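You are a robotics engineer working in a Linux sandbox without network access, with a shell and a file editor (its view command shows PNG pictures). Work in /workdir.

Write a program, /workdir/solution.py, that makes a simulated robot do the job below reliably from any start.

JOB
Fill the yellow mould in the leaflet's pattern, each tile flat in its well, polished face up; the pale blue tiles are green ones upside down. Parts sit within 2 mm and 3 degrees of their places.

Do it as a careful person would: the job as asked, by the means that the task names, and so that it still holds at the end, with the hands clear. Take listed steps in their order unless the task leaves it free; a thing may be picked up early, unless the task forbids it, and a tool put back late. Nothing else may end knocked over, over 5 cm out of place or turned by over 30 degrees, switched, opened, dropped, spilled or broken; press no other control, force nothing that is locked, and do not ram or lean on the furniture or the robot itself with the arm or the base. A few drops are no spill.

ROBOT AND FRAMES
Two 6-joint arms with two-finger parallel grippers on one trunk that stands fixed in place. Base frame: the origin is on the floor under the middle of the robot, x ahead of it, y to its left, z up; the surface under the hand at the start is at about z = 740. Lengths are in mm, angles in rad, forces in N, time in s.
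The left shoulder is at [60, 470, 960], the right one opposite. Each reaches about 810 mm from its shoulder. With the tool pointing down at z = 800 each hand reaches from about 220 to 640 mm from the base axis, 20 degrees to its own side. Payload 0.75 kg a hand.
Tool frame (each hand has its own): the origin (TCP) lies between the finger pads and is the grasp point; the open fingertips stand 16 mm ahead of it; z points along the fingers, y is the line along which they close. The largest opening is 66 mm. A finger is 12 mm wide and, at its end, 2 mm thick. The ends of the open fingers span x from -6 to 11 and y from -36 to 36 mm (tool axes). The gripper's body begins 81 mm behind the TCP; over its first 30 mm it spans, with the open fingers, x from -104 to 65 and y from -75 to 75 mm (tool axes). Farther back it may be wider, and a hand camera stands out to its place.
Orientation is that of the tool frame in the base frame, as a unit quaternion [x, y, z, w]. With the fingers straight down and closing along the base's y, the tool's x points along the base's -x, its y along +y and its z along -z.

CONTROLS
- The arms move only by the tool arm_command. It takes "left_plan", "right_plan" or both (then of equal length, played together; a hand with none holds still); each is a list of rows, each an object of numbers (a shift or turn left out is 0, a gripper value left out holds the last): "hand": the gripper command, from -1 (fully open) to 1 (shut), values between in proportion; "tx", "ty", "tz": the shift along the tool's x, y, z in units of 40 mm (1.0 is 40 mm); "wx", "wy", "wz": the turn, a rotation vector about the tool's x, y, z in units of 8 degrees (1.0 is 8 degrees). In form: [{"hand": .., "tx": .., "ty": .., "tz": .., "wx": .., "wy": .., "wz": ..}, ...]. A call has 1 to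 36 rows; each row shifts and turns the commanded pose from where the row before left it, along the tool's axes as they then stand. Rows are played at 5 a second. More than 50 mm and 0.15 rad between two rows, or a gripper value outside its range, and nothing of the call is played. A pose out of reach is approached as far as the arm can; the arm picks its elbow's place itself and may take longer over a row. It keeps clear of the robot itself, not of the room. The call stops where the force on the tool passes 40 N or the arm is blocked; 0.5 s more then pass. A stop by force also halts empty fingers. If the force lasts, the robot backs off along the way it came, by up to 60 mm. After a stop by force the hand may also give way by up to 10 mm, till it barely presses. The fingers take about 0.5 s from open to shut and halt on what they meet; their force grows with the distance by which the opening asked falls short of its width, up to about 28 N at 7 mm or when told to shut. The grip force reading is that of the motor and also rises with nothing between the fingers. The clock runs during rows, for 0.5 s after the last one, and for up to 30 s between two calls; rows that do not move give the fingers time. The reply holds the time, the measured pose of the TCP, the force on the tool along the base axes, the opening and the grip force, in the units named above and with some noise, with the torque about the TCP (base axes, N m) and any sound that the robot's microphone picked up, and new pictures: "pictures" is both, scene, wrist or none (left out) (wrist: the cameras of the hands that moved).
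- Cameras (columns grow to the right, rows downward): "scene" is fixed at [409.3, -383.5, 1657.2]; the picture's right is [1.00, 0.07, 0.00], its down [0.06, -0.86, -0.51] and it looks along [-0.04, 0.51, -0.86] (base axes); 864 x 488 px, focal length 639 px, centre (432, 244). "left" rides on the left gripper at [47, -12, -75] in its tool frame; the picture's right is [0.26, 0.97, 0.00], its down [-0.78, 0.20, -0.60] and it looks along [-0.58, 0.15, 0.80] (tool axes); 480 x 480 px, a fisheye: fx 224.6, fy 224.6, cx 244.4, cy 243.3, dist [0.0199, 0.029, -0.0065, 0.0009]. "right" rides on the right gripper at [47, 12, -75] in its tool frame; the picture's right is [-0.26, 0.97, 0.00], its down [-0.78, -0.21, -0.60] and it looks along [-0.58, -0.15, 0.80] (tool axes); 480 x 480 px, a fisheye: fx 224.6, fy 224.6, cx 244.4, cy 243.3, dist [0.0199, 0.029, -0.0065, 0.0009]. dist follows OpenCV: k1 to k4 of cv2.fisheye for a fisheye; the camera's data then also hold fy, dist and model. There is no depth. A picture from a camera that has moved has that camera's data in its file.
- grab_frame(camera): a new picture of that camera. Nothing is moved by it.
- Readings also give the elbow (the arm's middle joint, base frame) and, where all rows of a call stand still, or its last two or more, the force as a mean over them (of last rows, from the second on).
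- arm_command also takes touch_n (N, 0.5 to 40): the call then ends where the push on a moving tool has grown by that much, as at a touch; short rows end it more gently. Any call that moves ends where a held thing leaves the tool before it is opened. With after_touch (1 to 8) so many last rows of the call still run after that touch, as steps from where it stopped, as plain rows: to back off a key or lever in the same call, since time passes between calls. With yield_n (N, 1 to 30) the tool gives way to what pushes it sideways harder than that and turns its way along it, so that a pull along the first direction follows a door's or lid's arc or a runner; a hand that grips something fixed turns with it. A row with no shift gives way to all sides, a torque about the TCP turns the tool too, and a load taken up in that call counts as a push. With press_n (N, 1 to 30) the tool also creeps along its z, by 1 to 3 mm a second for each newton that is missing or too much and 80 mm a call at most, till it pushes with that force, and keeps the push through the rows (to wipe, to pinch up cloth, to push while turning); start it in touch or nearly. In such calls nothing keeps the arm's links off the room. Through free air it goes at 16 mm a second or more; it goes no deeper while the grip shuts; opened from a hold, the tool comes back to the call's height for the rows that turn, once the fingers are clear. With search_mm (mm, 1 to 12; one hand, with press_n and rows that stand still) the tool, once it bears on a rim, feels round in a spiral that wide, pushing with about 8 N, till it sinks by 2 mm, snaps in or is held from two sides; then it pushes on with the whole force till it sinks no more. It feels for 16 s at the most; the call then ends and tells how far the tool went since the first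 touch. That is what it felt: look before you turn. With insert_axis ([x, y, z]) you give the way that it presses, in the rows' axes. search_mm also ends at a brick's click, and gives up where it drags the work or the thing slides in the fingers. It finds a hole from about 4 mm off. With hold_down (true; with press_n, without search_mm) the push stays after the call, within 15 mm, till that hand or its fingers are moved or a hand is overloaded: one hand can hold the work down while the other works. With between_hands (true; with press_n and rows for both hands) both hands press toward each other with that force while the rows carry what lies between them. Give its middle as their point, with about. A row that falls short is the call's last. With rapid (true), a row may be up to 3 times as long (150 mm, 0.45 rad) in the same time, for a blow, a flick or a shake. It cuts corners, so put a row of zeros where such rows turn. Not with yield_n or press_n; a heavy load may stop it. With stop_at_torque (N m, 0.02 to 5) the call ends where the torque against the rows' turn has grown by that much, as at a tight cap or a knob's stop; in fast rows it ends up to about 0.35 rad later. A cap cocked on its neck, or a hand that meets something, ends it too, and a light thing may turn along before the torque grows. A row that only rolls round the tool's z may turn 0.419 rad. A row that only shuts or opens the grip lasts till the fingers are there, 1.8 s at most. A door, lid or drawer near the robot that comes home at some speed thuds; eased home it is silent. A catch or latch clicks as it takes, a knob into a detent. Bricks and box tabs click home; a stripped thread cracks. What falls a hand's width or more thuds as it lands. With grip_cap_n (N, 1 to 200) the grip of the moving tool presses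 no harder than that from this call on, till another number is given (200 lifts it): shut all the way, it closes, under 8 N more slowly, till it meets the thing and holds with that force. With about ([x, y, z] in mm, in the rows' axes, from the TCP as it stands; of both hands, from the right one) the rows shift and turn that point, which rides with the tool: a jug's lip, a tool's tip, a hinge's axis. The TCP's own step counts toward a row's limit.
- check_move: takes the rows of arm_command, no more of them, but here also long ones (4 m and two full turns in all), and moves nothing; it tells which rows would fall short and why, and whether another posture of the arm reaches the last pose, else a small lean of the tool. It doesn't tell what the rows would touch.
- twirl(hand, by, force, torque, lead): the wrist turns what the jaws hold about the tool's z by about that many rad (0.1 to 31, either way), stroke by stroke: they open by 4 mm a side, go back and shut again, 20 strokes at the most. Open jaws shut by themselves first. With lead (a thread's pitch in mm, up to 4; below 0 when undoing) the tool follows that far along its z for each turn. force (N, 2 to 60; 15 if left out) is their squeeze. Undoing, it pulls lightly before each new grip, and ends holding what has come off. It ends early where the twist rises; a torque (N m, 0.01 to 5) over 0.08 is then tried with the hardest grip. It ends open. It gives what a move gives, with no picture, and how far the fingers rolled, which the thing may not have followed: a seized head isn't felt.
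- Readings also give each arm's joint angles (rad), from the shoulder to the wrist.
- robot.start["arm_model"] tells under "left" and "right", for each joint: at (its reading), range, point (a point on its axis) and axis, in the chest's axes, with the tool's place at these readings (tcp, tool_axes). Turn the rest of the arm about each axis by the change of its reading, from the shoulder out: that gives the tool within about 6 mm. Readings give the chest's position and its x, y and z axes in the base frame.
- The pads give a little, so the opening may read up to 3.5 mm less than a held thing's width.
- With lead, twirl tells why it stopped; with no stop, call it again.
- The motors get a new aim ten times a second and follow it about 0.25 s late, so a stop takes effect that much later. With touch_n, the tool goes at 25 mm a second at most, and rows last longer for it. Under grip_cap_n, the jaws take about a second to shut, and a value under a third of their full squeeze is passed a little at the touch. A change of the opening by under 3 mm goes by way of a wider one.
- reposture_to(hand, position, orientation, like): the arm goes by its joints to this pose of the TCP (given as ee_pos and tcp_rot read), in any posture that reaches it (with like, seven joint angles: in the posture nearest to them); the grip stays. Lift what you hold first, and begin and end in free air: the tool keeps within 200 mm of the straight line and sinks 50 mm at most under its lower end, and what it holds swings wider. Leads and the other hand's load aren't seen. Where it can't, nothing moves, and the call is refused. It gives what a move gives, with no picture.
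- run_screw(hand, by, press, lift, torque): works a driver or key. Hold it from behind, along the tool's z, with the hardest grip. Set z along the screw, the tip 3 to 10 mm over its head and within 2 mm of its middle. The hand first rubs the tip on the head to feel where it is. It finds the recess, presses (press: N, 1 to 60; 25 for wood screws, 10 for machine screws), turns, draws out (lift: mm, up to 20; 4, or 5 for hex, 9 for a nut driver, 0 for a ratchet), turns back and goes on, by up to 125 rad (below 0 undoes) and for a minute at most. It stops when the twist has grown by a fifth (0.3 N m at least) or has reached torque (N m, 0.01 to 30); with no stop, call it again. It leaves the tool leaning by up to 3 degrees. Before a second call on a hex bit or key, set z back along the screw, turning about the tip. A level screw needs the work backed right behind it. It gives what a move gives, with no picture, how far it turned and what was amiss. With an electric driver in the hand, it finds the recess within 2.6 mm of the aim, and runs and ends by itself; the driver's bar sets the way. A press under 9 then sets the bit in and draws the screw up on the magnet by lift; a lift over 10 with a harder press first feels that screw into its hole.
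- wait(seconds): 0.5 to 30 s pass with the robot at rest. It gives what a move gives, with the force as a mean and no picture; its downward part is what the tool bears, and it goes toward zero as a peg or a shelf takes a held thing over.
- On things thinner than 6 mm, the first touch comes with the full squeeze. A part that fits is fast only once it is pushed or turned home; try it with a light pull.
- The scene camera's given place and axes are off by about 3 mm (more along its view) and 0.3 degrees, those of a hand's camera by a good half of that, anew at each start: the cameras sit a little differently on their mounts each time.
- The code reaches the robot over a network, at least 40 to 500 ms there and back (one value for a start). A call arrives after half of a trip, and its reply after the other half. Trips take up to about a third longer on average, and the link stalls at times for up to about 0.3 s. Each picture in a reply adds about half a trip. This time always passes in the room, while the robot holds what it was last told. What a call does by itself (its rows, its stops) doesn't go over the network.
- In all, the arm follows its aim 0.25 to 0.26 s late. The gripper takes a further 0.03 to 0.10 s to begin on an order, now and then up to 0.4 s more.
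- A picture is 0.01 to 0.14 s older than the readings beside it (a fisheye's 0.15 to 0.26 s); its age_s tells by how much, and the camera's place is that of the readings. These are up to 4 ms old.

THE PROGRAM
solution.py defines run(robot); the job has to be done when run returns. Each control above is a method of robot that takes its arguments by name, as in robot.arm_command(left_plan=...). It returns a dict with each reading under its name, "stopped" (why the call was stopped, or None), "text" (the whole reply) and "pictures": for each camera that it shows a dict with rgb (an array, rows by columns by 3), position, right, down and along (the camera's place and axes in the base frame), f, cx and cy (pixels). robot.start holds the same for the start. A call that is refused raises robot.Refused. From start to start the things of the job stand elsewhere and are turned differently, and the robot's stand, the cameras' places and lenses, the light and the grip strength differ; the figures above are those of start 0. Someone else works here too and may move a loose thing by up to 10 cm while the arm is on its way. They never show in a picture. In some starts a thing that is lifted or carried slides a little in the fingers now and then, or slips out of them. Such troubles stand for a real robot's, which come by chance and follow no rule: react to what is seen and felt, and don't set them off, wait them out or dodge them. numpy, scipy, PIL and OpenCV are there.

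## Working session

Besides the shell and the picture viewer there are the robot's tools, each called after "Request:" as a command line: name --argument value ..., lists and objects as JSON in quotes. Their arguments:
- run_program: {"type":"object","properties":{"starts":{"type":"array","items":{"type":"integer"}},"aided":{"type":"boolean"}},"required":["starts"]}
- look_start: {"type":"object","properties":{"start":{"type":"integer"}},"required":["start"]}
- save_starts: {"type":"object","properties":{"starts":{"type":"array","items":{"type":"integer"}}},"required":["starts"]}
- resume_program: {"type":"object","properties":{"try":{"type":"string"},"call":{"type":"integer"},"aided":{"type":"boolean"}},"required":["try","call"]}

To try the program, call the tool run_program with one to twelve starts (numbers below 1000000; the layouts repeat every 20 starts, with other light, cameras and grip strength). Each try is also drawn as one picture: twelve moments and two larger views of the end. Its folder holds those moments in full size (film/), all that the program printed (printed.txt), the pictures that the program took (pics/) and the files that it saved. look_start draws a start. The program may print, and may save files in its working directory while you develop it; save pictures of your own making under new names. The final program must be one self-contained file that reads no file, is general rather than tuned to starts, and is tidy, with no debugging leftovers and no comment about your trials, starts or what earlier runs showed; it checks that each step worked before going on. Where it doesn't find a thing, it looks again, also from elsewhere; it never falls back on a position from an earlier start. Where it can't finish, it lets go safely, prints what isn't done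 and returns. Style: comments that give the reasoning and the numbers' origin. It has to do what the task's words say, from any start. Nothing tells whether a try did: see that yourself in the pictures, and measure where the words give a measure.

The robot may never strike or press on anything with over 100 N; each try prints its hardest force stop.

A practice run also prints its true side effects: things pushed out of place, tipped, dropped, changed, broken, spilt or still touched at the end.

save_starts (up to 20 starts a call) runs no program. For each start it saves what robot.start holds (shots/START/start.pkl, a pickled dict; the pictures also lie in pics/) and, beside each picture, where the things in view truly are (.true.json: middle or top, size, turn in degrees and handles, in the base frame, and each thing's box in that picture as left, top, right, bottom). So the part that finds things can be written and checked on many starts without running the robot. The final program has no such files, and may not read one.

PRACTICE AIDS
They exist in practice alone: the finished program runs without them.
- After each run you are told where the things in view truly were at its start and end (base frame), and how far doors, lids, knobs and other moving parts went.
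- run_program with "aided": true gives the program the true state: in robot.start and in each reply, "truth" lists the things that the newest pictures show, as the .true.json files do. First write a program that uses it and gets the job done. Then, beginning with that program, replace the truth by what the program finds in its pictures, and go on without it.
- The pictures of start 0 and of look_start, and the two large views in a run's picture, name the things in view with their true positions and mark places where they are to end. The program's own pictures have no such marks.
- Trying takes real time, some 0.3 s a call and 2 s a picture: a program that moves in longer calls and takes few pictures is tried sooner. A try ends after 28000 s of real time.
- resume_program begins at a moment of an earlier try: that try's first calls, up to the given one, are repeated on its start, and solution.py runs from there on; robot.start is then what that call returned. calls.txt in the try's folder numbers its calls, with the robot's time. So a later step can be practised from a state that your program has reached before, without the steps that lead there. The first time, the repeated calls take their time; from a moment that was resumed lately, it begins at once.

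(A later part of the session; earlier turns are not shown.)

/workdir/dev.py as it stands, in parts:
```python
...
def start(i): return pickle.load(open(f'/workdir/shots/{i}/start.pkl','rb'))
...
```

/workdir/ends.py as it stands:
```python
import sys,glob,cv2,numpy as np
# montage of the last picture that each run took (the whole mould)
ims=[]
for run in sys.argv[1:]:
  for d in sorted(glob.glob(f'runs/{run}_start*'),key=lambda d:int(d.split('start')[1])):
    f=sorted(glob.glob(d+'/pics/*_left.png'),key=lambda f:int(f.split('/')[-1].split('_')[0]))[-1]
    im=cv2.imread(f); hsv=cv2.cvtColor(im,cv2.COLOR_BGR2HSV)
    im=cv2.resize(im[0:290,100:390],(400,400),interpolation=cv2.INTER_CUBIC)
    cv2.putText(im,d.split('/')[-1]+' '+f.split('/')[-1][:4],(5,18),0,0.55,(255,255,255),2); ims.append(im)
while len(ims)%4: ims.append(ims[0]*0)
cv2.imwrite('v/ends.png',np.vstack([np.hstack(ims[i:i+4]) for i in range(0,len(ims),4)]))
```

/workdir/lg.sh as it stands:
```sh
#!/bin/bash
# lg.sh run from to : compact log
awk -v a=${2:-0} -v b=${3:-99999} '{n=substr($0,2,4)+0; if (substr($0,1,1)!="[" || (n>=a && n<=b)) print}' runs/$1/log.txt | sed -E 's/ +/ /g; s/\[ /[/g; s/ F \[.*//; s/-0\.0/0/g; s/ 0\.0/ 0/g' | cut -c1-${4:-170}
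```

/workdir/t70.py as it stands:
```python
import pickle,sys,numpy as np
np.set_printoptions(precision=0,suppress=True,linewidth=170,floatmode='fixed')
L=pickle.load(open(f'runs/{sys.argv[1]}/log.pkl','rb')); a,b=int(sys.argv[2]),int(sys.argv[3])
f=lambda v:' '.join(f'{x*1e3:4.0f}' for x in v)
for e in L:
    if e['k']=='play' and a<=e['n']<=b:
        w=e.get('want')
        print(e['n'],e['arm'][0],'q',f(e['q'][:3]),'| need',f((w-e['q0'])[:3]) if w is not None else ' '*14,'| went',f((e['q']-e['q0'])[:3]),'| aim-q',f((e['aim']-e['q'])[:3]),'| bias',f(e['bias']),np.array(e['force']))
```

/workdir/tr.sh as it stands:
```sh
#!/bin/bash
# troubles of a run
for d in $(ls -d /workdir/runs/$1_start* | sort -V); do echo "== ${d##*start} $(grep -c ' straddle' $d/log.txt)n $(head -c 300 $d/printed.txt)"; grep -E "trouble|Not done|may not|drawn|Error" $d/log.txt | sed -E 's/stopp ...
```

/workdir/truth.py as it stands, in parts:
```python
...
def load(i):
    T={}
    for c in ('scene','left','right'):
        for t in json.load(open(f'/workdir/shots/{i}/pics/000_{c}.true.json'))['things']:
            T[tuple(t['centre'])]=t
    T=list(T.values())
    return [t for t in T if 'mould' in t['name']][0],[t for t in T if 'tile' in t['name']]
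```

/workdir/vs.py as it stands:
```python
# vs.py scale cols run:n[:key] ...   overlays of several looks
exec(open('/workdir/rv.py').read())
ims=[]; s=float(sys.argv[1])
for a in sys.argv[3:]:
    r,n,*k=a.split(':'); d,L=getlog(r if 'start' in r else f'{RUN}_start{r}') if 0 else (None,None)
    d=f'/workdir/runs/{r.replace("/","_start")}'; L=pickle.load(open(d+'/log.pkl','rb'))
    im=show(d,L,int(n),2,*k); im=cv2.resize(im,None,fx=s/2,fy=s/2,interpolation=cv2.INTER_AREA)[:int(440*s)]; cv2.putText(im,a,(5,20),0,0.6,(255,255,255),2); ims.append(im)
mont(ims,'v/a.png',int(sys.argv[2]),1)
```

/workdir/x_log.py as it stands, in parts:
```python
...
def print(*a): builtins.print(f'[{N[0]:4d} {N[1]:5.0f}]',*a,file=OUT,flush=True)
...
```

Request:
run_program --starts '[29,25,40,41,42,43,45,46,47,51]'

```text
start 29: the program ran to its end; ended at 1047 s after 614 calls; force stops 0; side effects: none; picture: runs/019_start29/film.png
truly, at the start (base frame, mm): sample mould middle [400.0, 109.0, 744.0], turned -173.0 degrees; red mosaic tile middle [526.0, 316.0, 760.0], turned -102.0 degrees; green mosaic tile middle [291.0, 365.0, 760.0], turned -100.0 degrees; green mosaic tile middle [420.0, -95.0, 760.0], turned -85.0 degrees; cream mosaic tile middle [466.0, 418.0, 760.0], turned -105.0 degrees; green mosaic tile middle [310.0, 452.0, 760.0], turned -107.0 degrees; red mosaic tile middle [500.0, -90.0, 760.0], turned -80.0 degrees; cream mosaic tile middle [388.0, 434.0, 760.0], turned -101.0 degrees; green mosaic tile middle [447.0, 332.0, 760.0], turned -101.0 degrees; green mosaic tile middle [270.0, -201.0, 760.0], turned -83.0 degrees; cream mosaic tile middle [340.0, -104.0, 760.0], turned -82.0 degrees; red mosaic tile middle [369.0, 349.0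, 760.0], turned -99.0 degrees; green mosaic tile middle [350.0, -191.0, 760.0], turned -86.0 degrees; cream mosaic tile middle [545.0, 401.0, 760.0], turned -103.0 degrees; green mosaic tile middle [261.0, -114.0, 760.0], turned -82.0 degrees; green mosaic tile middle [429.0, -183.0, 760.0], turned -83.0 degrees
truly, at the end (base frame, mm): sample mould middle [385.0, 117.0, 744.0], turned -172.0 degrees; red mosaic tile middle [407.0, 146.0, 747.0], turned -172.0 degrees; green mosaic tile middle [420.0, 45.0, 747.0], turned -172.0 degrees; green mosaic tile middle [458.0, 152.0, 747.0], turned 98.0 degrees; cream mosaic tile middle [357.0, 139.0, 747.0], turned -173.0 degrees; green mosaic tile middle [350.0, 189.0, 747.0], turned -172.0 degrees; red mosaic tile middle [363.0, 88.0, 747.0], turned 8.0 degrees; cream mosaic tile middle [299.0, 183.0, 747.0], turned -172.0 degrees; green mosaic tile middle [306.0, 132.0, 747.0], turned -173.0 degrees; green mosaic tile middle [464.0, 102.0, 747.0], turned -172.0 degrees; cream mosaic tile middle [414.0, 95.0, 747.0], turned -82.0 degrees; red mosaic tile middle [451.0, 203.0, 747.0], turned 7.0 degrees; green mosaic tile middle [370.0, 37.0, 747.0], turned 8.0 degrees; cream mosaic tile middle [471.0, 51.0, 747.0], turned -82.0 degrees; green mosaic tile middle [400.0, 196.0, 747.0], turned 97.0 degrees; green mosaic tile middle [313.0, 82.0, 747.0], turned 8.0 degrees

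start 25: the program ran to its end; ended at 932 s after 531 calls; force stops 0; side effects: none; picture: runs/019_start25/film.png
truly, at the start (base frame, mm): sample mould middle [522.0, -9.0, 744.0], turned 93.0 degrees; red mosaic tile middle [650.0, 284.0, 760.0], turned -76.0 degrees; green mosaic tile middle [417.0, 227.0, 760.0], turned -75.0 degrees; green mosaic tile middle [499.0, -193.0, 760.0], turned -88.0 degrees; cream mosaic tile middle [553.0, 350.0, 760.0], turned -79.0 degrees; green mosaic tile middle [397.0, 313.0, 760.0], turned -82.0 degrees; red mosaic tile middle [579.0, -191.0, 760.0], turned -83.0 degrees; cream mosaic tile middle [475.0, 331.0, 760.0], turned -76.0 degrees; green mosaic tile middle [573.0, 265.0, 760.0], turned -75.0 degrees; green mosaic tile middle [344.0, -290.0, 760.0], turned -86.0 degrees; cream mosaic tile middle [419.0, -197.0, 760.0], turned -85.0 degrees; red mosaic tile middle [495.0, 246.0, 760.0], turned -73.0 degrees; green mosaic tile middle [424.0, -285.0, 760.0], turned -89.0 degrees; cream mosaic tile middle [631.0, 369.0, 760.0], turned -77.0 degrees; green mosaic tile middle [339.0, -203.0, 760.0], turned -85.0 degrees; green mosaic tile middle [504.0, -281.0, 760.0], turned -86.0 degrees
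truly, at the end (base frame, mm): sample mould middle [383.0, 35.0, 744.0], turned 92.0 degrees; red mosaic tile middle [408.0, 62.0, 747.0], turned -178.0 degrees; green mosaic tile middle [355.0, 111.0, 747.0], turned -88.0 degrees; green mosaic tile middle [305.0, 58.0, 747.0], turned 92.0 degrees; cream mosaic tile middle [410.0, 11.0, 747.0], turned -178.0 degrees; green mosaic tile middle [361.0, -42.0, 747.0], turned -178.0 degrees; red mosaic tile middle [359.0, 9.0, 747.0], turned 2.0 degrees; cream mosaic tile middle [357.0, 60.0, 747.0], turned -178.0 degrees; green mosaic tile middle [406.0, 113.0, 747.0], turned -178.0 degrees; green mosaic tile middle [461.0, 13.0, 747.0], turned -178.0 degrees; cream mosaic tile middle [463.0, -38.0, 747.0], turned -88.0 degrees; red mosaic tile middle [457.0, 115.0, 747.0], turned -88.0 degrees; green mosaic tile middle [308.0, 7.0, 747.0], turned 2.0 degrees; cream mosaic tile middle [303.0, 109.0, 747.0], turned -178.0 degrees; green mosaic tile middle [459.0, 64.0, 747.0], turned -178.0 degrees; green mosaic tile middle [412.0, -40.0, 747.0], turned 2.0 degrees

start 40: the program ran to its end; ended at 1112 s after 643 calls; force stops 0; side effects: none; picture: runs/019_start40/film.png
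truly, at the start (base frame, mm): sample mould middle [412.0, 215.0, 744.0], turned 7.0 degrees; red mosaic tile middle [588.0, 491.0, 760.0], turned -76.0 degrees; green mosaic tile middle [355.0, 435.0, 760.0], turned -75.0 degrees; green mosaic tile middle [493.0, -27.0, 760.0], turned -99.0 degrees; cream mosaic tile middle [491.0, 558.0, 760.0], turned -79.0 degrees; green mosaic tile middle [335.0, 522.0, 760.0], turned -82.0 degrees; red mosaic tile middle [572.0, -41.0, 760.0], turned -94.0 degrees; cream mosaic tile middle [413.0, 539.0, 760.0], turned -76.0 degrees; green mosaic tile middle [510.0, 472.0, 760.0], turned -75.0 degrees; green mosaic tile middle [322.0, -93.0, 760.0], turned -97.0 degrees; cream mosaic tile middle [414.0, -16.0, 760.0], turned -96.0 degrees; red mosaic tile middle [433.0, 454.0, 760.0], turned -74.0 degrees; green mosaic tile middle [401.0, -103.0, 760.0], turned -100.0 degrees; cream mosaic tile middle [569.0, 576.0, 760.0], turned -78.0 degrees; green mosaic tile middle [334.0, -6.0, 760.0], turned -96.0 degrees; green mosaic tile middle [481.0, -114.0, 760.0], turned -97.0 degrees
truly, at the end (base frame, mm): sample mould middle [381.0, 223.0, 744.0], turned 3.0 degrees; red mosaic tile middle [454.0, 304.0, 747.0], turned -87.0 degrees; green mosaic tile middle [361.0, 146.0, 747.0], turned -177.0 degrees; green mosaic tile middle [403.0, 301.0, 747.0], turned -87.0 degrees; cream mosaic tile middle [301.0, 295.0, 747.0], turned -86.0 degrees; green mosaic tile middle [460.0, 203.0, 747.0], turned -87.0 degrees; red mosaic tile middle [358.0, 196.0, 747.0], turned -87.0 degrees; cream mosaic tile middle [409.0, 199.0, 747.0], turned -87.0 degrees; green mosaic tile middle [412.0, 149.0, 747.0], turned -177.0 degrees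; green mosaic tile middle [457.0, 253.0, 747.0], turned -87.0 degrees; cream mosaic tile middle [463.0, 152.0, 747.0], turned 3.0 degrees; red mosaic tile middle [406.0, 250.0, 747.0], turned -87.0 degrees; green mosaic tile middle [306.0, 193.0, 747.0], turned -87.0 degrees; cream mosaic tile middle [355.0, 247.0, 747.0], turned -87.0 degrees; green mosaic tile middle [304.0, 244.0, 747.0], turned -177.0 degrees; green mosaic tile middle [352.0, 298.0, 747.0], turned 93.0 degrees

start 41: the program ran to its end; ended at 910 s after 497 calls; force stops 0; side effects: none; picture: runs/019_start41/film.png
truly, at the start (base frame, mm): sample mould middle [488.0, 98.0, 744.0], turned 98.0 degrees; red mosaic tile middle [537.0, 339.0, 760.0], turned -95.0 degrees; green mosaic tile middle [298.0, 361.0, 760.0], turned -94.0 degrees; green mosaic tile middle [506.0, -111.0, 760.0], turned -90.0 degrees; cream mosaic tile middle [466.0, 434.0, 760.0], turned -98.0 degrees; green mosaic tile middle [307.0, 449.0, 760.0], turned -101.0 degrees; red mosaic tile middle [586.0, -111.0, 760.0], turned -85.0 degrees; cream mosaic tile middle [386.0, 440.0, 760.0], turned -94.0 degrees; green mosaic tile middle [457.0, 346.0, 760.0], turned -94.0 degrees; green mosaic tile middle [348.0, -203.0, 760.0], turned -88.0 degrees; cream mosaic tile middle [426.0, -112.0, 760.0], turned -87.0 degrees; red mosaic tile middle [377.0, 354.0, 760.0], turned -92.0 degrees; green mosaic tile middle [428.0, -200.0, 760.0], turned -91.0 degrees; cream mosaic tile middle [545.0, 426.0, 760.0], turned -96.0 degrees; green mosaic tile middle [346.0, -116.0, 760.0], turned -86.0 degrees; green mosaic tile middle [508.0, -198.0, 760.0], turned -88.0 degrees
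truly, at the end (base frame, mm): sample mould middle [404.0, 140.0, 744.0], turned 98.0 degrees; red mosaic tile middle [469.0, 226.0, 747.0], turned -82.0 degrees; green mosaic tile middle [483.0, 125.0, 747.0], turned -172.0 degrees; green mosaic tile middle [477.0, 176.0, 747.0], turned -172.0 degrees; cream mosaic tile middle [317.0, 205.0, 747.0], turned -172.0 degrees; green mosaic tile middle [419.0, 219.0, 747.0], turned -82.0 degrees; red mosaic tile middle [383.0, 111.0, 747.0], turned 98.0 degrees; cream mosaic tile middle [375.0, 161.0, 747.0], turned -172.0 degrees; green mosaic tile middle [441.0, 68.0, 747.0], turned -172.0 degrees; green mosaic tile middle [325.0, 154.0, 747.0], turned 98.0 degrees; cream mosaic tile middle [491.0, 75.0, 747.0], turned 8.0 degrees; red mosaic tile middle [426.0, 168.0, 747.0], turned -172.0 degrees; green mosaic tile middle [390.0, 60.0, 747.0], turned 8.0 degrees; cream mosaic tile middle [433.0, 118.0, 747.0], turned -172.0 degrees; green mosaic tile middle [368.0, 212.0, 747.0], turned -82.0 degrees; green mosaic tile middle [332.0, 104.0, 747.0], turned 9.0 degrees

start 42: the program ran to its end; ended at 783 s after 436 calls; force stops 0; side effects: none; picture: runs/019_start42/film.png
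truly, at the start (base frame, mm): sample mould middle [361.0, 55.0, 744.0], turned -7.0 degrees; red mosaic tile middle [541.0, 316.0, 760.0], turned -86.0 degrees; green mosaic tile middle [301.0, 302.0, 760.0], turned -85.0 degrees; green mosaic tile middle [447.0, -154.0, 760.0], turned -78.0 degrees; cream mosaic tile middle [457.0, 399.0, 760.0], turned -90.0 degrees; green mosaic tile middle [297.0, 391.0, 760.0], turned -92.0 degrees; red mosaic tile middle [525.0, -138.0, 760.0], turned -73.0 degrees; cream mosaic tile middle [377.0, 393.0, 760.0], turned -86.0 degrees; green mosaic tile middle [461.0, 311.0, 760.0], turned -86.0 degrees; green mosaic tile middle [310.0, -276.0, 760.0], turned -76.0 degrees; cream mosaic tile middle [369.0, -171.0, 760.0], turned -75.0 degrees; red mosaic tile middle [381.0, 307.0, 760.0], turned -84.0 degrees; green mosaic tile middle [388.0, -257.0, 760.0], turned -79.0 degrees; cream mosaic tile middle [537.0, 402.0, 760.0], turned -88.0 degrees; green mosaic tile middle [291.0, -191.0, 760.0], turned -75.0 degrees; green mosaic tile middle [466.0, -239.0, 760.0], turned -76.0 degrees
truly, at the end (base frame, mm): sample mould middle [352.0, 71.0, 744.0], turned -7.0 degrees; red mosaic tile middle [438.0, 137.0, 747.0], turned -97.0 degrees; green mosaic tile middle [425.0, 36.0, 747.0], turned -7.0 degrees; green mosaic tile middle [369.0, -8.0, 747.0], turned 83.0 degrees; cream mosaic tile middle [330.0, 98.0, 747.0], turned 173.0 degrees; green mosaic tile middle [280.0, 105.0, 747.0], turned 173.0 degrees; red mosaic tile middle [324.0, 48.0, 747.0], turned -7.0 degrees; cream mosaic tile middle [286.0, 156.0, 747.0], turned 173.0 degrees; green mosaic tile middle [336.0, 149.0, 747.0], turned -97.0 degrees; green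 mosaic tile middle [387.0, 143.0, 747.0], turned 173.0 degrees; cream mosaic tile middle [420.0, -14.0, 747.0], turned -7.0 degrees; red mosaic tile middle [381.0, 93.0, 747.0], turned -97.0 degrees; green mosaic tile middle [318.0, -3.0, 747.0], turned -7.0 degrees; cream mosaic tile middle [375.0, 42.0, 747.0], turned 173.0 degrees; green mosaic tile middle [431.0, 87.0, 747.0], turned 173.0 degrees; green mosaic tile middle [273.0, 55.0, 747.0], turned -7.0 degrees

start 43: the program ran to its end; ended at 840 s after 513 calls; force stops 0; side effects: none; picture: runs/019_start43/film.png
truly, at the start (base frame, mm): sample mould middle [547.0, 121.0, 744.0], turned 44.0 degrees; red mosaic tile middle [659.0, 352.0, 760.0], turned -92.0 degrees; green mosaic tile middle [420.0, 360.0, 760.0], turned -90.0 degrees; green mosaic tile middle [543.0, -143.0, 760.0], turned -85.0 degrees; cream mosaic tile middle [583.0, 443.0, 760.0], turned -95.0 degrees; green mosaic tile middle [423.0, 448.0, 760.0], turned -97.0 degrees; red mosaic tile middle [623.0, -137.0, 760.0], turned -80.0 degrees; cream mosaic tile middle [503.0, 444.0, 760.0], turned -91.0 degrees; green mosaic tile middle [579.0, 355.0, 760.0], turned -91.0 degrees; green mosaic tile middle [394.0, -249.0, 760.0], turned -83.0 degrees; cream mosaic tile middle [464.0, -151.0, 760.0], turned -82.0 degrees; red mosaic tile middle [500.0, 358.0, 760.0], turned -89.0 degrees; green mosaic tile middle [473.0, -239.0, 760.0], turned -86.0 degrees; cream mosaic tile middle [663.0, 439.0, 760.0], turned -93.0 degrees; green mosaic tile middle [384.0, -162.0, 760.0], turned -82.0 degrees; green mosaic tile middle [553.0, -231.0, 760.0], turned -83.0 degrees
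truly, at the end (base frame, mm): sample mould middle [454.0, 109.0, 744.0], turned 44.0 degrees; red mosaic tile middle [455.0, 145.0, 747.0], turned -136.0 degrees; green mosaic tile middle [383.0, 147.0, 747.0], turned -136.0 degrees; green mosaic tile middle [492.0, 181.0, 747.0], turned 134.0 degrees; cream mosaic tile middle [418.0, 110.0, 747.0], turned -136.0 degrees; green mosaic tile middle [489.0, 36.0, 747.0], turned -136.0 degrees; red mosaic tile middle [454.0, 73.0, 747.0], turned -46.0 degrees; cream mosaic tile middle [490.0, 108.0, 747.0], turned -136.0 degrees; green mosaic tile middle [526.0, 72.0, 747.0], turned -136.0 degrees; green mosaic tile middle [420.0, 182.0, 747.0], turned 134.0 degrees; cream mosaic tile middle [346.0, 111.0, 747.0], turned -46.0 degrees; red mosaic tile middle [457.0, 217.0, 747.0], turned -136.0 degrees; green mosaic tile middle [417.0, 38.0, 747.0], turned -46.0 degrees; cream mosaic tile middle [562.0, 107.0, 747.0], turned -136.0 degrees; green mosaic tile middle [527.0, 144.0, 747.0], turned 134.0 degrees; green mosaic tile middle [381.0, 75.0, 747.0], turned -46.0 degrees

start 45: the program ran to its end; ended at 1252 s after 705 calls; force stops 0; side effects: none; picture: runs/019_start45/film.png
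truly, at the start (base frame, mm): sample mould middle [522.0, -9.0, 744.0], turned 93.0 degrees; red mosaic tile middle [650.0, 284.0, 760.0], turned -76.0 degrees; green mosaic tile middle [417.0, 227.0, 760.0], turned -75.0 degrees; green mosaic tile middle [499.0, -193.0, 760.0], turned -88.0 degrees; cream mosaic tile middle [553.0, 351.0, 760.0], turned -79.0 degrees; green mosaic tile middle [397.0, 313.0, 760.0], turned -82.0 degrees; red mosaic tile middle [579.0, -191.0, 760.0], turned -83.0 degrees; cream mosaic tile middle [475.0, 331.0, 760.0], turned -76.0 degrees; green mosaic tile middle [573.0, 265.0, 760.0], turned -75.0 degrees; green mosaic tile middle [344.0, -290.0, 760.0], turned -86.0 degrees; cream mosaic tile middle [419.0, -197.0, 760.0], turned -85.0 degrees; red mosaic tile middle [495.0, 246.0, 760.0], turned -73.0 degrees; green mosaic tile middle [424.0, -285.0, 760.0], turned -89.0 degrees; cream mosaic tile middle [630.0, 369.0, 760.0], turned -77.0 degrees; green mosaic tile middle [339.0, -203.0, 760.0], turned -85.0 degrees; green mosaic tile middle [504.0, -280.0, 760.0], turned -86.0 degrees
truly, at the end (base frame, mm): sample mould middle [411.0, -1.0, 744.0], turned 94.0 degrees; red mosaic tile middle [435.0, 26.0, 747.0], turned -176.0 degrees; green mosaic tile middle [486.0, 29.0, 747.0], turned 94.0 degrees; green mosaic tile middle [391.0, -79.0, 747.0], turned 94.0 degrees; cream mosaic tile middle [329.0, 71.0, 747.0], turned -176.0 degrees; green mosaic tile middle [332.0, 20.0, 747.0], turned -176.0 degrees; red mosaic tile middle [387.0, -28.0, 747.0], turned 4.0 degrees; cream mosaic tile middle [384.0, 23.0, 747.0], turned -176.0 degrees; green mosaic tile middle [381.0, 74.0, 747.0], turned -176.0 degrees;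 green mosaic tile middle [441.0, -76.0, 747.0], turned 94.0 degrees; cream mosaic tile middle [492.0, -72.0, 747.0], turned -176.0 degrees; red mosaic tile middle [482.0, 81.0, 747.0], turned 4.0 degrees; green mosaic tile middle [336.0, -31.0, 747.0], turned 4.0 degrees; cream mosaic tile middle [438.0, -25.0, 747.0], turned -176.0 degrees; green mosaic tile middle [431.0, 77.0, 747.0], turned 93.0 degrees; green mosaic tile middle [489.0, -22.0, 747.0], turned -86.0 degrees

start 46: the program ran to its end; ended at 1298 s after 685 calls; force stops 0; side effects: none; picture: runs/019_start46/film.png
truly, at the start (base frame, mm): sample mould middle [540.0, 97.0, 744.0], turned -104.0 degrees; red mosaic tile middle [643.0, 339.0, 760.0], turned -97.0 degrees; green mosaic tile middle [405.0, 367.0, 760.0], turned -95.0 degrees; green mosaic tile middle [563.0, -136.0, 760.0], turned -81.0 degrees; cream mosaic tile middle [575.0, 435.0, 760.0], turned -100.0 degrees; green mosaic tile middle [417.0, 455.0, 760.0], turned -102.0 degrees; red mosaic tile middle [642.0, -125.0, 760.0], turned -76.0 degrees; cream mosaic tile middle [496.0, 444.0, 760.0], turned -96.0 degrees; green mosaic tile middle [564.0, 348.0, 760.0], turned -96.0 degrees; green mosaic tile middle [420.0, -251.0, 760.0], turned -80.0 degrees; cream mosaic tile middle [484.0, -149.0, 760.0], turned -78.0 degrees; red mosaic tile middle [484.0, 358.0, 760.0], turned -94.0 degrees; green mosaic tile middle [499.0, -236.0, 760.0], turned -82.0 degrees; cream mosaic tile middle [655.0, 425.0, 760.0], turned -98.0 degrees; green mosaic tile middle [405.0, -164.0, 760.0], turned -78.0 degrees; green mosaic tile middle [577.0, -223.0, 760.0], turned -79.0 degrees
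truly, at the end (base frame, mm): sample mould middle [470.0, 179.0, 744.0], turned -105.0 degrees; red mosaic tile middle [501.0, 197.0, 747.0], turned -105.0 degrees; green mosaic tile middle [425.0, 112.0, 747.0], turned -105.0 degrees; green mosaic tile middle [465.0, 260.0, 747.0], turned 165.0 degrees; cream mosaic tile middle [416.0, 273.0, 747.0], turned -105.0 degrees; green mosaic tile middle [550.0, 184.0, 747.0], turned -105.0 degrees; red mosaic tile middle [438.0, 161.0, 747.0], turned -15.0 degrees; cream mosaic tile middle [451.0, 210.0, 747.0], turned -105.0 degrees; green mosaic tile middle [537.0, 135.0, 747.0], turned -105.0 degrees; green mosaic tile middle [389.0, 175.0, 747.0], turned -105.0 degrees; cream mosaic tile middle [487.0, 148.0, 747.0], turned -15.0 degrees; red mosaic tile middle [376.0, 125.0, 747.0], turned -105.0 degrees; green mosaic tile middle [514.0, 246.0, 747.0], turned -15.0 degrees; cream mosaic tile middle [523.0, 86.0, 747.0], turned -105.0 degrees; green mosaic tile middle [402.0, 224.0, 747.0], turned 165.0 degrees; green mosaic tile middle [474.0, 99.0, 747.0], turned -15.0 degrees

start 47: the program ran to its end; ended at 1232 s after 616 calls; force stops 0; side effects: none; picture: runs/019_start47/film.png
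truly, at the start (base frame, mm): sample mould middle [418.0, 126.0, 744.0], turned 178.0 degrees; red mosaic tile middle [616.0, 327.0, 760.0], turned -87.0 degrees; green mosaic tile middle [376.0, 314.0, 760.0], turned -85.0 degrees; green mosaic tile middle [507.0, -128.0, 760.0], turned -102.0 degrees; cream mosaic tile middle [532.0, 410.0, 760.0], turned -90.0 degrees; green mosaic tile middle [372.0, 403.0, 760.0], turned -92.0 degrees; red mosaic tile middle [585.0, -145.0, 760.0], turned -97.0 degrees; cream mosaic tile middle [452.0, 405.0, 760.0], turned -86.0 degrees; green mosaic tile middle [536.0, 323.0, 760.0], turned -86.0 degrees; green mosaic tile middle [333.0, -185.0, 760.0], turned -100.0 degrees; cream mosaic tile middle [429.0, -113.0, 760.0], turned -99.0 degrees; red mosaic tile middle [456.0, 319.0, 760.0], turned -84.0 degrees; green mosaic tile middle [412.0, -199.0, 760.0], turned -103.0 degrees; cream mosaic tile middle [612.0, 414.0, 760.0], turned -88.0 degrees; green mosaic tile middle [350.0, -99.0, 760.0], turned -99.0 degrees; green mosaic tile middle [491.0, -214.0, 760.0], turned -100.0 degrees
truly, at the end (base frame, mm): sample mould middle [406.0, 150.0, 744.0], turned 177.0 degrees; red mosaic tile middle [433.0, 173.0, 747.0], turned -93.0 degrees; green mosaic tile middle [435.0, 225.0, 747.0], turned -93.0 degrees; green mosaic tile middle [384.0, 227.0, 747.0], turned -93.0 degrees; cream mosaic tile middle [431.0, 122.0, 747.0], turned -93.0 degrees; green mosaic tile middle [429.0, 71.0, 747.0], turned -93.0 degrees; red mosaic tile middle [380.0, 125.0, 747.0], turned -93.0 degrees; cream mosaic tile middle [382.0, 177.0, 747.0], turned -92.0 degrees; green mosaic tile middle [482.0, 120.0, 747.0], turned -93.0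 degrees; green mosaic tile middle [484.0, 171.0, 747.0], turned -93.0 degrees; cream mosaic tile middle [479.0, 69.0, 747.0], turned -3.0 degrees; red mosaic tile middle [486.0, 222.0, 747.0], turned -93.0 degrees; green mosaic tile middle [329.0, 128.0, 747.0], turned 87.0 degrees; cream mosaic tile middle [333.0, 230.0, 747.0], turned -92.0 degrees; green mosaic tile middle [331.0, 179.0, 747.0], turned -93.0 degrees; green mosaic tile middle [378.0, 74.0, 747.0], turned -3.0 degrees

start 51: the program ran to its end; ended at 963 s after 553 calls; force stops 0; side effects: none; picture: runs/019_start51/film.png
truly, at the start (base frame, mm): sample mould middle [334.0, 215.0, 744.0], turned -8.0 degrees; red mosaic tile middle [516.0, 411.0, 760.0], turned -92.0 degrees; green mosaic tile middle [276.0, 419.0, 760.0], turned -90.0 degrees; green mosaic tile middle [475.0, -1.0, 760.0], turned -96.0 degrees; cream mosaic tile middle [440.0, 501.0, 760.0], turned -95.0 degrees; green mosaic tile middle [280.0, 507.0, 760.0], turned -97.0 degrees; red mosaic tile middle [555.0, -10.0, 760.0], turned -91.0 degrees; cream mosaic tile middle [360.0, 503.0, 760.0], turned -91.0 degrees; green mosaic tile middle [436.0, 413.0, 760.0], turned -91.0 degrees; green mosaic tile middle [308.0, -75.0, 760.0], turned -94.0 degrees; cream mosaic tile middle [396.0, 7.0, 760.0], turned -93.0 degrees; red mosaic tile middle [356.0, 416.0, 760.0], turned -89.0 degrees; green mosaic tile middle [388.0, -81.0, 760.0], turned -97.0 degrees; cream mosaic tile middle [520.0, 498.0, 760.0], turned -93.0 degrees; green mosaic tile middle [316.0, 12.0, 760.0], turned -93.0 degrees; green mosaic tile middle [467.0, -88.0, 760.0], turned -94.0 degrees
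truly, at the end (base frame, mm): sample mould middle [354.0, 237.0, 744.0], turned -11.0 degrees; red mosaic tile middle [325.0, 217.0, 747.0], turned -101.0 degrees; green mosaic tile middle [274.0, 226.0, 747.0], turned -101.0 degrees; green mosaic tile middle [425.0, 198.0, 747.0], turned -101.0 degrees; cream mosaic tile middle [334.0, 266.0, 747.0], turned -100.0 degrees; green mosaic tile middle [316.0, 166.0, 747.0], turned -101.0 degrees; red mosaic tile middle [384.0, 257.0, 747.0], turned 79.0 degrees; cream mosaic tile middle [375.0, 207.0, 747.0], turned -101.0 degrees; green mosaic tile middle [343.0, 316.0, 747.0], turned -101.0 degrees; green mosaic tile middle [434.0, 248.0, 747.0], turned -101.0 degrees; cream mosaic tile middle [294.0, 327.0, 747.0], turned -11.0 degrees; red mosaic tile middle [444.0, 298.0, 747.0], turned -101.0 degrees; green mosaic tile middle [394.0, 307.0, 747.0], turned -11.0 degrees; cream mosaic tile middle [416.0, 148.0, 747.0], turned -101.0 degrees; green mosaic tile middle [366.0, 157.0, 747.0], turned -101.0 degrees; green mosaic tile middle [284.0, 276.0, 747.0], turned 79.0 degrees
```

```bash
cd /workdir; ./tr.sh 019; sed -i 's/(400,400)/(300,300)/; s/len(ims)%4/len(ims)%5/; s/ims\[i:i+4\]/ims[i:i+5]/; s/len(ims),4)/len(ims),5)/' ends.py; python3 ends.py 018 019; echo ok
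```

```text
== 25 3n 
[ 61 113] drawn [-121.2 31.3 0.0] [ 0.0 0.0 -0.3]
== 29 0n 
[ 143 248] (left hand): the held thing left the tool
[ 163 287] the grip missed the tile
[ 334 570] something is in the hand's way
[ 531 901] (left hand): the held thing left the tool
[ 552 940] (left hand): the held thing left the tool
== 40 4n 
[ 195 344] (right hand): the held thing left the tool
[ 325 591] (left hand): the held thing left the tool
== 41 3n 
[ 30 54] drawn [-68.1 32.9 0.0] [0.0 0.0 0.2]
== 42 0n 
== 43 1n 
[ 29 51] the mould has been moved
== 45 8n 
[ 27 48] something is in the hand's way
[ 62 99] drawn [-149.0 -10.2 0.0] [0.0 0.0 0.2]
[ 104 175] (left hand): the held thing left the tool
[ 478 852] (left hand): the held thing left the tool
[ 527 945] (left hand): the held thing left the tool
[ 658 1172] (left hand): the held thing left the tool
== 46 1n 
[ 56 112] drawn [-59.4 68.1 0.0] [ 0.0 0.0 -0.6]
[ 177 339] the mould isn't seen
[ 387 732] (left hand): the held thing left the tool
[ 486 920] no red tile can be brought to the next well
[ 527 999] (right hand): the held thing left the tool
[ 552 1054] the tile isn't where it can be gripped so
== 47 4n 
[ 159 335] (left hand): the held thing left the tool
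[ 304 616] the tile has slid up between the fingers
[ 341 689] (left hand): the held thing left the tool
[ 503 1006] (right hand): the held thing left the tool
[ 563 1135] (left hand): the held thing left the tool
== 51 3n 
[ 27 47] drawn [38.4 0.4 0.0] [0.0 0.0 0.6]
ok
```

View /workdir/v/ends.png

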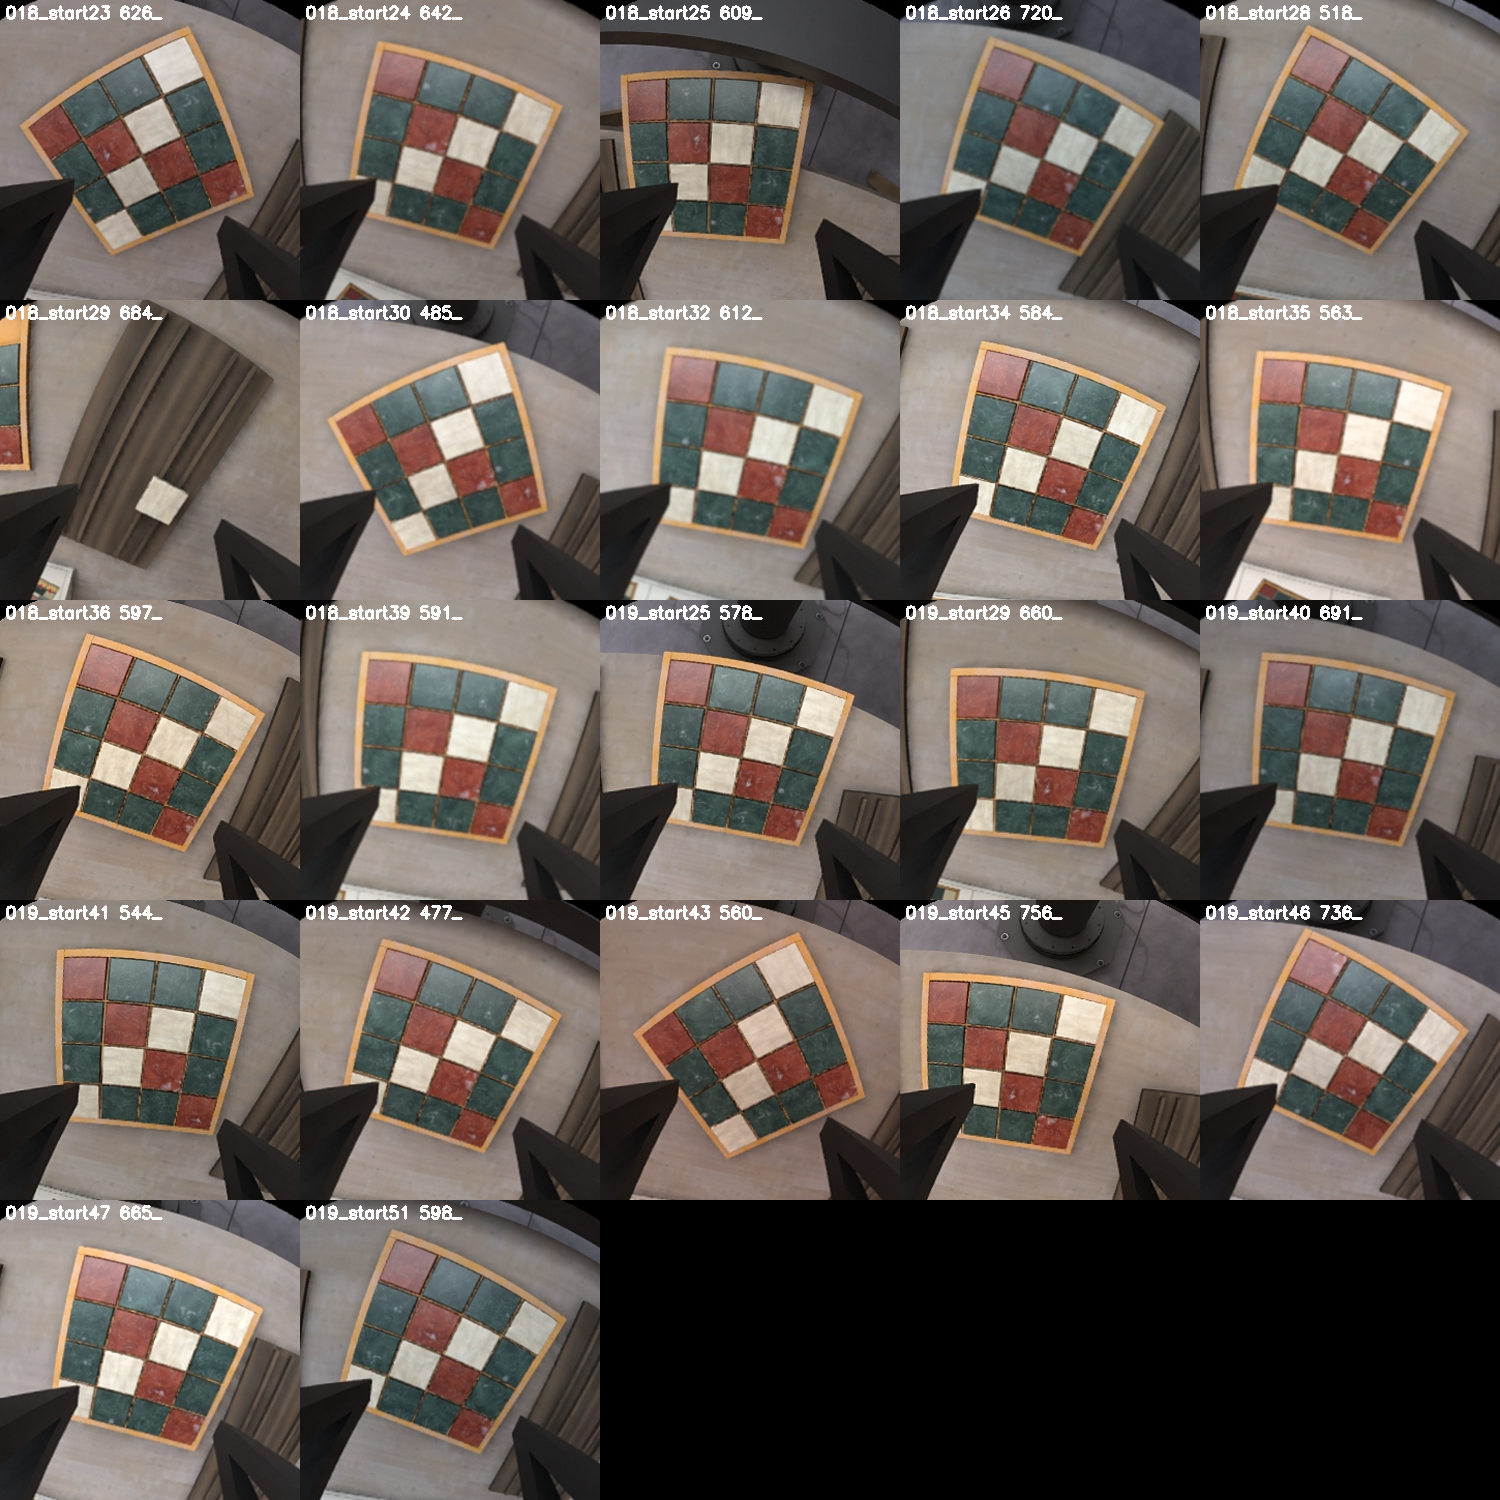

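```bash
cd /workdir && ./lg.sh 019_start29 326 335 130; ./lg.sh 019_start45 15 28 130 | grep -v scan; ./lg.sh 019_start46 168 178 130| grep -v step;  ./lg.sh 019_start46 484 500 250 | grep -v step; ./lg.sh 019_start46 535 562 250 | grep -v "step\|scan"
```

```text
[326 562] step [1.3 2.7 -9.1] miss [-1.1 -0.9 3.3] [1.0 -0.1 0.2]
[327 564] step [1.1 0.9 -3.3] miss [-1.0 -1.0 3.1] [1.0 -0.1 0.2]
[328 565] step [1.0 1.0 -3.1] miss [-0.6 -1.2 1.7] [1.0 -0.1 0.2]
[329 565] match mould 0 0.94 [-0.2 0.4 0] [-0.2 0.2 0.3]
[329 565] state [-1.5 -3.3] h 5.0 [1.1 -0.5 -0.1] depth 4.3
[330 566] step [0.6 1.9 -7.6] miss [-1.0 -3.6 2.3] [1.0 -0.4 -0.2]
[331 567] step [1.0 3.6 -2.3] miss [-1.2 -3.6 1.9] [1.0 -0.4 -0.2]
[332 568] step [1.2 3.6 -1.9] miss [-1.3 -3.4 1.8] [1.0 -0.4 -0.2]
[333 569] step [-2.5 6.5 -2.3] miss [1.7 -6.6 2.1] [1.1 -0.3 -0.7]
[334 570] step [-1.7 6.6 -2.1] miss [1.6 -6.6 2.0] [1.1 -0.4 -0.6]
[334 570] trouble: something is in the hand's way
[334 570] recover
[15 34] match mould 30 0.94 [-4.3 5.5 -0.5] [0.2 0.3 1.0]
[16 36] step [-0.6 6.8 -60.7] miss [0.2 -0.1 0.2] [-0.3 0 0]
[17 36] match mould 0 00 [0.0 0 0] [0.0 0 0]
[17 36] match mould 110 0.86 [55.0 -4.7 -0.1] [-0.2 0.2 0.1]
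[18 38] step [0.0 0 20.0] miss [-0.2 1.0 0.2] [0.3 0.2 0.2]
[19 40] step [55.0 -5.7 -0.1] miss [-2.1 0.9 3.9] [-0.4 -0.5 0.6]
[20 41] step [2.1 -0.9 -23.9] miss [-0.3 -2.2 11.4] [-1.2 -1.1 -0.1]
[21 42] step [0.3 2.2 -11.4] miss [-2.1 -0.2 1.8] [-0.7 -0.7 -0.2]
[22 43] step [2.1 0.2 -1.8] miss [-2.1 0 1.6] [-0.7 -0.7 -0.2]
[23 44] step [2.1 0 -1.6] miss [-3.7 1.5 -3.7] [-0.4 -0.3 -0.4]
[24 44] match mould 0 0.91 [0.1 -0.6 -0.1] [0 0.1 -0.3]
[25 46] step [3.9 -1.7 -6.3] miss [-4.6 2.6 3.2] [-0.1 -0.2 0]
[26 47] step [4.6 -2.6 -3.2] miss [-4.6 2.8 3.0] [-0.1 -0.2 0]
[27 48] step [4.6 -2.8 -3.0] miss [-4.8 3.1 3.9] [0 -0.2 0]
[27 48] trouble: something is in the hand's way
[27 48] recover
[168 325] insert
[170 330] match mould 30 0.76 [4.0 -1.6 0.9] [-1.3 -2.0 1.9]
[170 330] state [-7.6 -2.9] h 74.0 [0.8 1.6 -1.5] depth 5.7
[173 334] match red held 0 0.90 [-0.5 1.3 -0.2] [2.2 -0.9 0.8]
[173 334] match mould 0 0.62 [-1.3 0.1 0] [0.1 0 0]
[173 334] state [-2.1 -2.2] h 5.3 [2.0 -0.2 0.7] depth 5.8
[177 339] match mould 0 00 [0.0 0 0] [0.0 0 0]
[177 339] match mould 110 00 [0.0 0 0] [0.0 0 0]
[177 339] match mould 4 00 [0.0 0 0] [0.0 0 0]
[177 339] trouble: the mould isn't seen
[177 339] recover
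[486 920] match mould 10 0.79 [0.1 -0.5 -0.5] [0.2 -0.3 -0.1]
[486 920] misfit [0 0] 1.11
[486 920] trouble: no red tile can be brought to the next well
[486 920] recover
[489 926] survey
[491 928] match mould 60 0.69 [1.6 -4.0 0.1] [-0.1 -0.1 -0.4]
[491 928] scan [('r', 1.98, 487, 356)]
[493 932] match rack 60 0.95 [0.1 -0.2 -0.1] [-0.1 0.1 0.1]
[493 932] scan [('r', 0.99, 486, 357), ('c', 1.97, 577, 435)]
[496 941] match rack 60 1.00 [0 0 0.7] [0 -0.1 0]
[496 941] scan [('b', 1.98, 408, -168), ('b', 1.97, 422, -254)]
[496 941] loose 4 [('b', 408, -168, 760.0), ('r', 487, 356, 760.0), ('c', 577, 435, 760.0), ('b', 422, -254, 760.0)]
[496 941] (0, 0) red red False left 0
[496 941] pick
[499 954] match red 30 0.60 [-2.4 2.4 -1.9] [0.1 0.1 0.4]
[499 954] grip
[536 1016] match rack 60 1.00 [-0.4 0.4 -0.1] [-0.2 0.1 0]
[539 1024] match rack 60 1.00 [-0.4 -0.1 0.3] [-0.1 0.1 -0.1]
[539 1024] loose 3 [('b', 412, -165, 760.0), ('b', 422, -254, 760.0), ('c', 577, 435, 760.0)]
[539 1024] (0, 1) green blue False right 0
[539 1024] pick
[541 1031] match blue 30 1.00 [-1.3 0 -1.2] [-0.2 -0.2 -1.1]
[541 1031] grip
[544 1034] match blue 0 1.00 [0.1 -0.2 0.5] [0 0 -0.1]
[545 1036] gripped 46.9 depth 4.7
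[546 1037] hand_over
[549 1047] match blue held 0 0.86 [-0.1 -1.4 0.5] [1.9 0.9 -0.2]
[552 1054] match shaded 40 0.83 [-9.2 20.1 -9.3] [-2.4 -0.8 1.1]
[552 1054] grip
[552 1054] trouble: the tile isn't where it can be gripped so
[552 1054] recover
[558 1070] match blue held 0 0.92 [0.2 0.2 -0.5] [-0.8 -0.7 -0.2]
[558 1070] match mould 60 0.80 [-1.6 -6.4 -1.6] [-0.9 0.6 -0.2]
[558 1070] state [14.4 -148.3] h 175.9 [4.4 7.9 13.9] depth 5.8
[558 1070] set_down
[560 1076] match mould 20 0.85 [1.2 1.0 -3.0] [0.2 0.6 0.3]
```

```bash
cd /workdir && sed -i "s/'| bias',f(e\['bias'\])/'| bias',f(e['bias']*[1e-3,1e-3,1e-3,1,1,1])/; s/(e\['aim'\]-e\['q'\])/(e['aim'][:6]-e['q'])/; s/\[:3\]/[:6]/g" t70.py && python3 t70.py 019_start29 325 334 | cut -c1-175; python3 -c "
import pickle; s=pickle.load(open('shots/9/start.pkl','rb')); print(s['arm_model']['right']['range'])"; grep -n "loose" runs/019_start46/log.txt | cut -c1-260; OMP_NUM_THREADS=1 python3 vs.py 1 3 019/46:170 019/46:173 019/46:177
```

```text
325 r q 1100 1225  426 -234 1508 -635 | need    9   94 -131   -4   46    5 | went   11   59  -63   -5   12    9 | aim-q    3   21  -84   -0   35   -1 | bias   -1    1    1   -
326 r q 1100 1232  433 -230 1485 -634 | need   -2   43  -55    1   14   -0 | went    0    7    7    4  -23    1 | aim-q   -7   22  -78   -3   38   -1 | bias   -1    1    1   -
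327 r q 1100 1232  433 -230 1485 -634 | need   -2   36  -62   -3   37   -1 | went    0    0    0    0    0    0 | aim-q   -7   22  -78   -4   38   -4 | bias   -0    1    0   -
328 r q 1098 1230  442 -230 1480 -632 | need   -2   36  -62   -3   37   -1 | went   -2   -2    9    0   -5    2 | aim-q   -5   24  -87   -4   43   -6 | bias    0    0   -1   -
330 r q 1098 1227  464 -232 1463 -627 | need    1   85 -146   -1   74  -16 | went    0   -3   22   -2  -17    5 | aim-q    1   73 -184    1   92  -24 | bias    0    0   -1  -1
331 r q 1098 1229  464 -232 1463 -627 | need    1   88 -168    1   91  -21 | went    0    2    0    0    0    0 | aim-q    1   71 -184    3   92  -24 | bias    1    1   -2  -1
332 r q 1098 1229  464 -232 1463 -627 | need    1   86 -168    1   91  -21 | went    0    0    0    0    0    0 | aim-q    1   71 -184    3   92  -24 | bias    1    2   -2  -1
333 r q 1100 1227  468 -232 1461 -620 | need    9   87 -168    2   92  -13 | went    2   -2    4    0   -2    7 | aim-q   11   74 -188    3   95  -23 | bias    1    2   -3  -2
334 r q 1100 1227  468 -232 1461 -620 | need    7   89 -172    2   94  -20 | went    0    0    0    0    0    0 | aim-q   11   74 -188    3   95  -23 | bias    0    4   -3  -2
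[[-3.05433, 3.05433], [-1.81514, 1.22173], [0.0, 0.0], [0.03491, 3.10669], [-3.05433, 3.05433], [-1.8326, 2.19911], [-3.05433, 3.05433]]
22:[  34    76]   loose 16 [('c', 489, -151, 760.0), ('c', 500, 441, 760.0), ('r', 489, 355, 760.0), ('g', 504, -239, 760.0), ('b', 425, -252, 760.0), ('c', 581, 432, 760.0), ('g', 421, 453, 760.0), ('b', 411, -166, 760.0), ('b', 410, 364, 760.0), ('b', 568, -
483:[ 426   815]   loose 5 [('b', 408, -168, 760.0), ('b', 422, -254, 760.0), ('c', 486, 356, 760.0), ('b', 566, -139, 760.0), ('c', 577, 435, 760.0)]
566:[ 496   941]   loose 4 [('b', 408, -168, 760.0), ('r', 487, 356, 760.0), ('c', 577, 435, 760.0), ('b', 422, -254, 760.0)]
618:[ 539  1024]   loose 3 [('b', 412, -165, 760.0), ('b', 422, -254, 760.0), ('c', 577, 435, 760.0)]
656:[ 575  1108]   loose 3 [('b', 407, 6, 744.0), ('b', 412, -167, 760.0), ('c', 577, 436, 760.0)]
```

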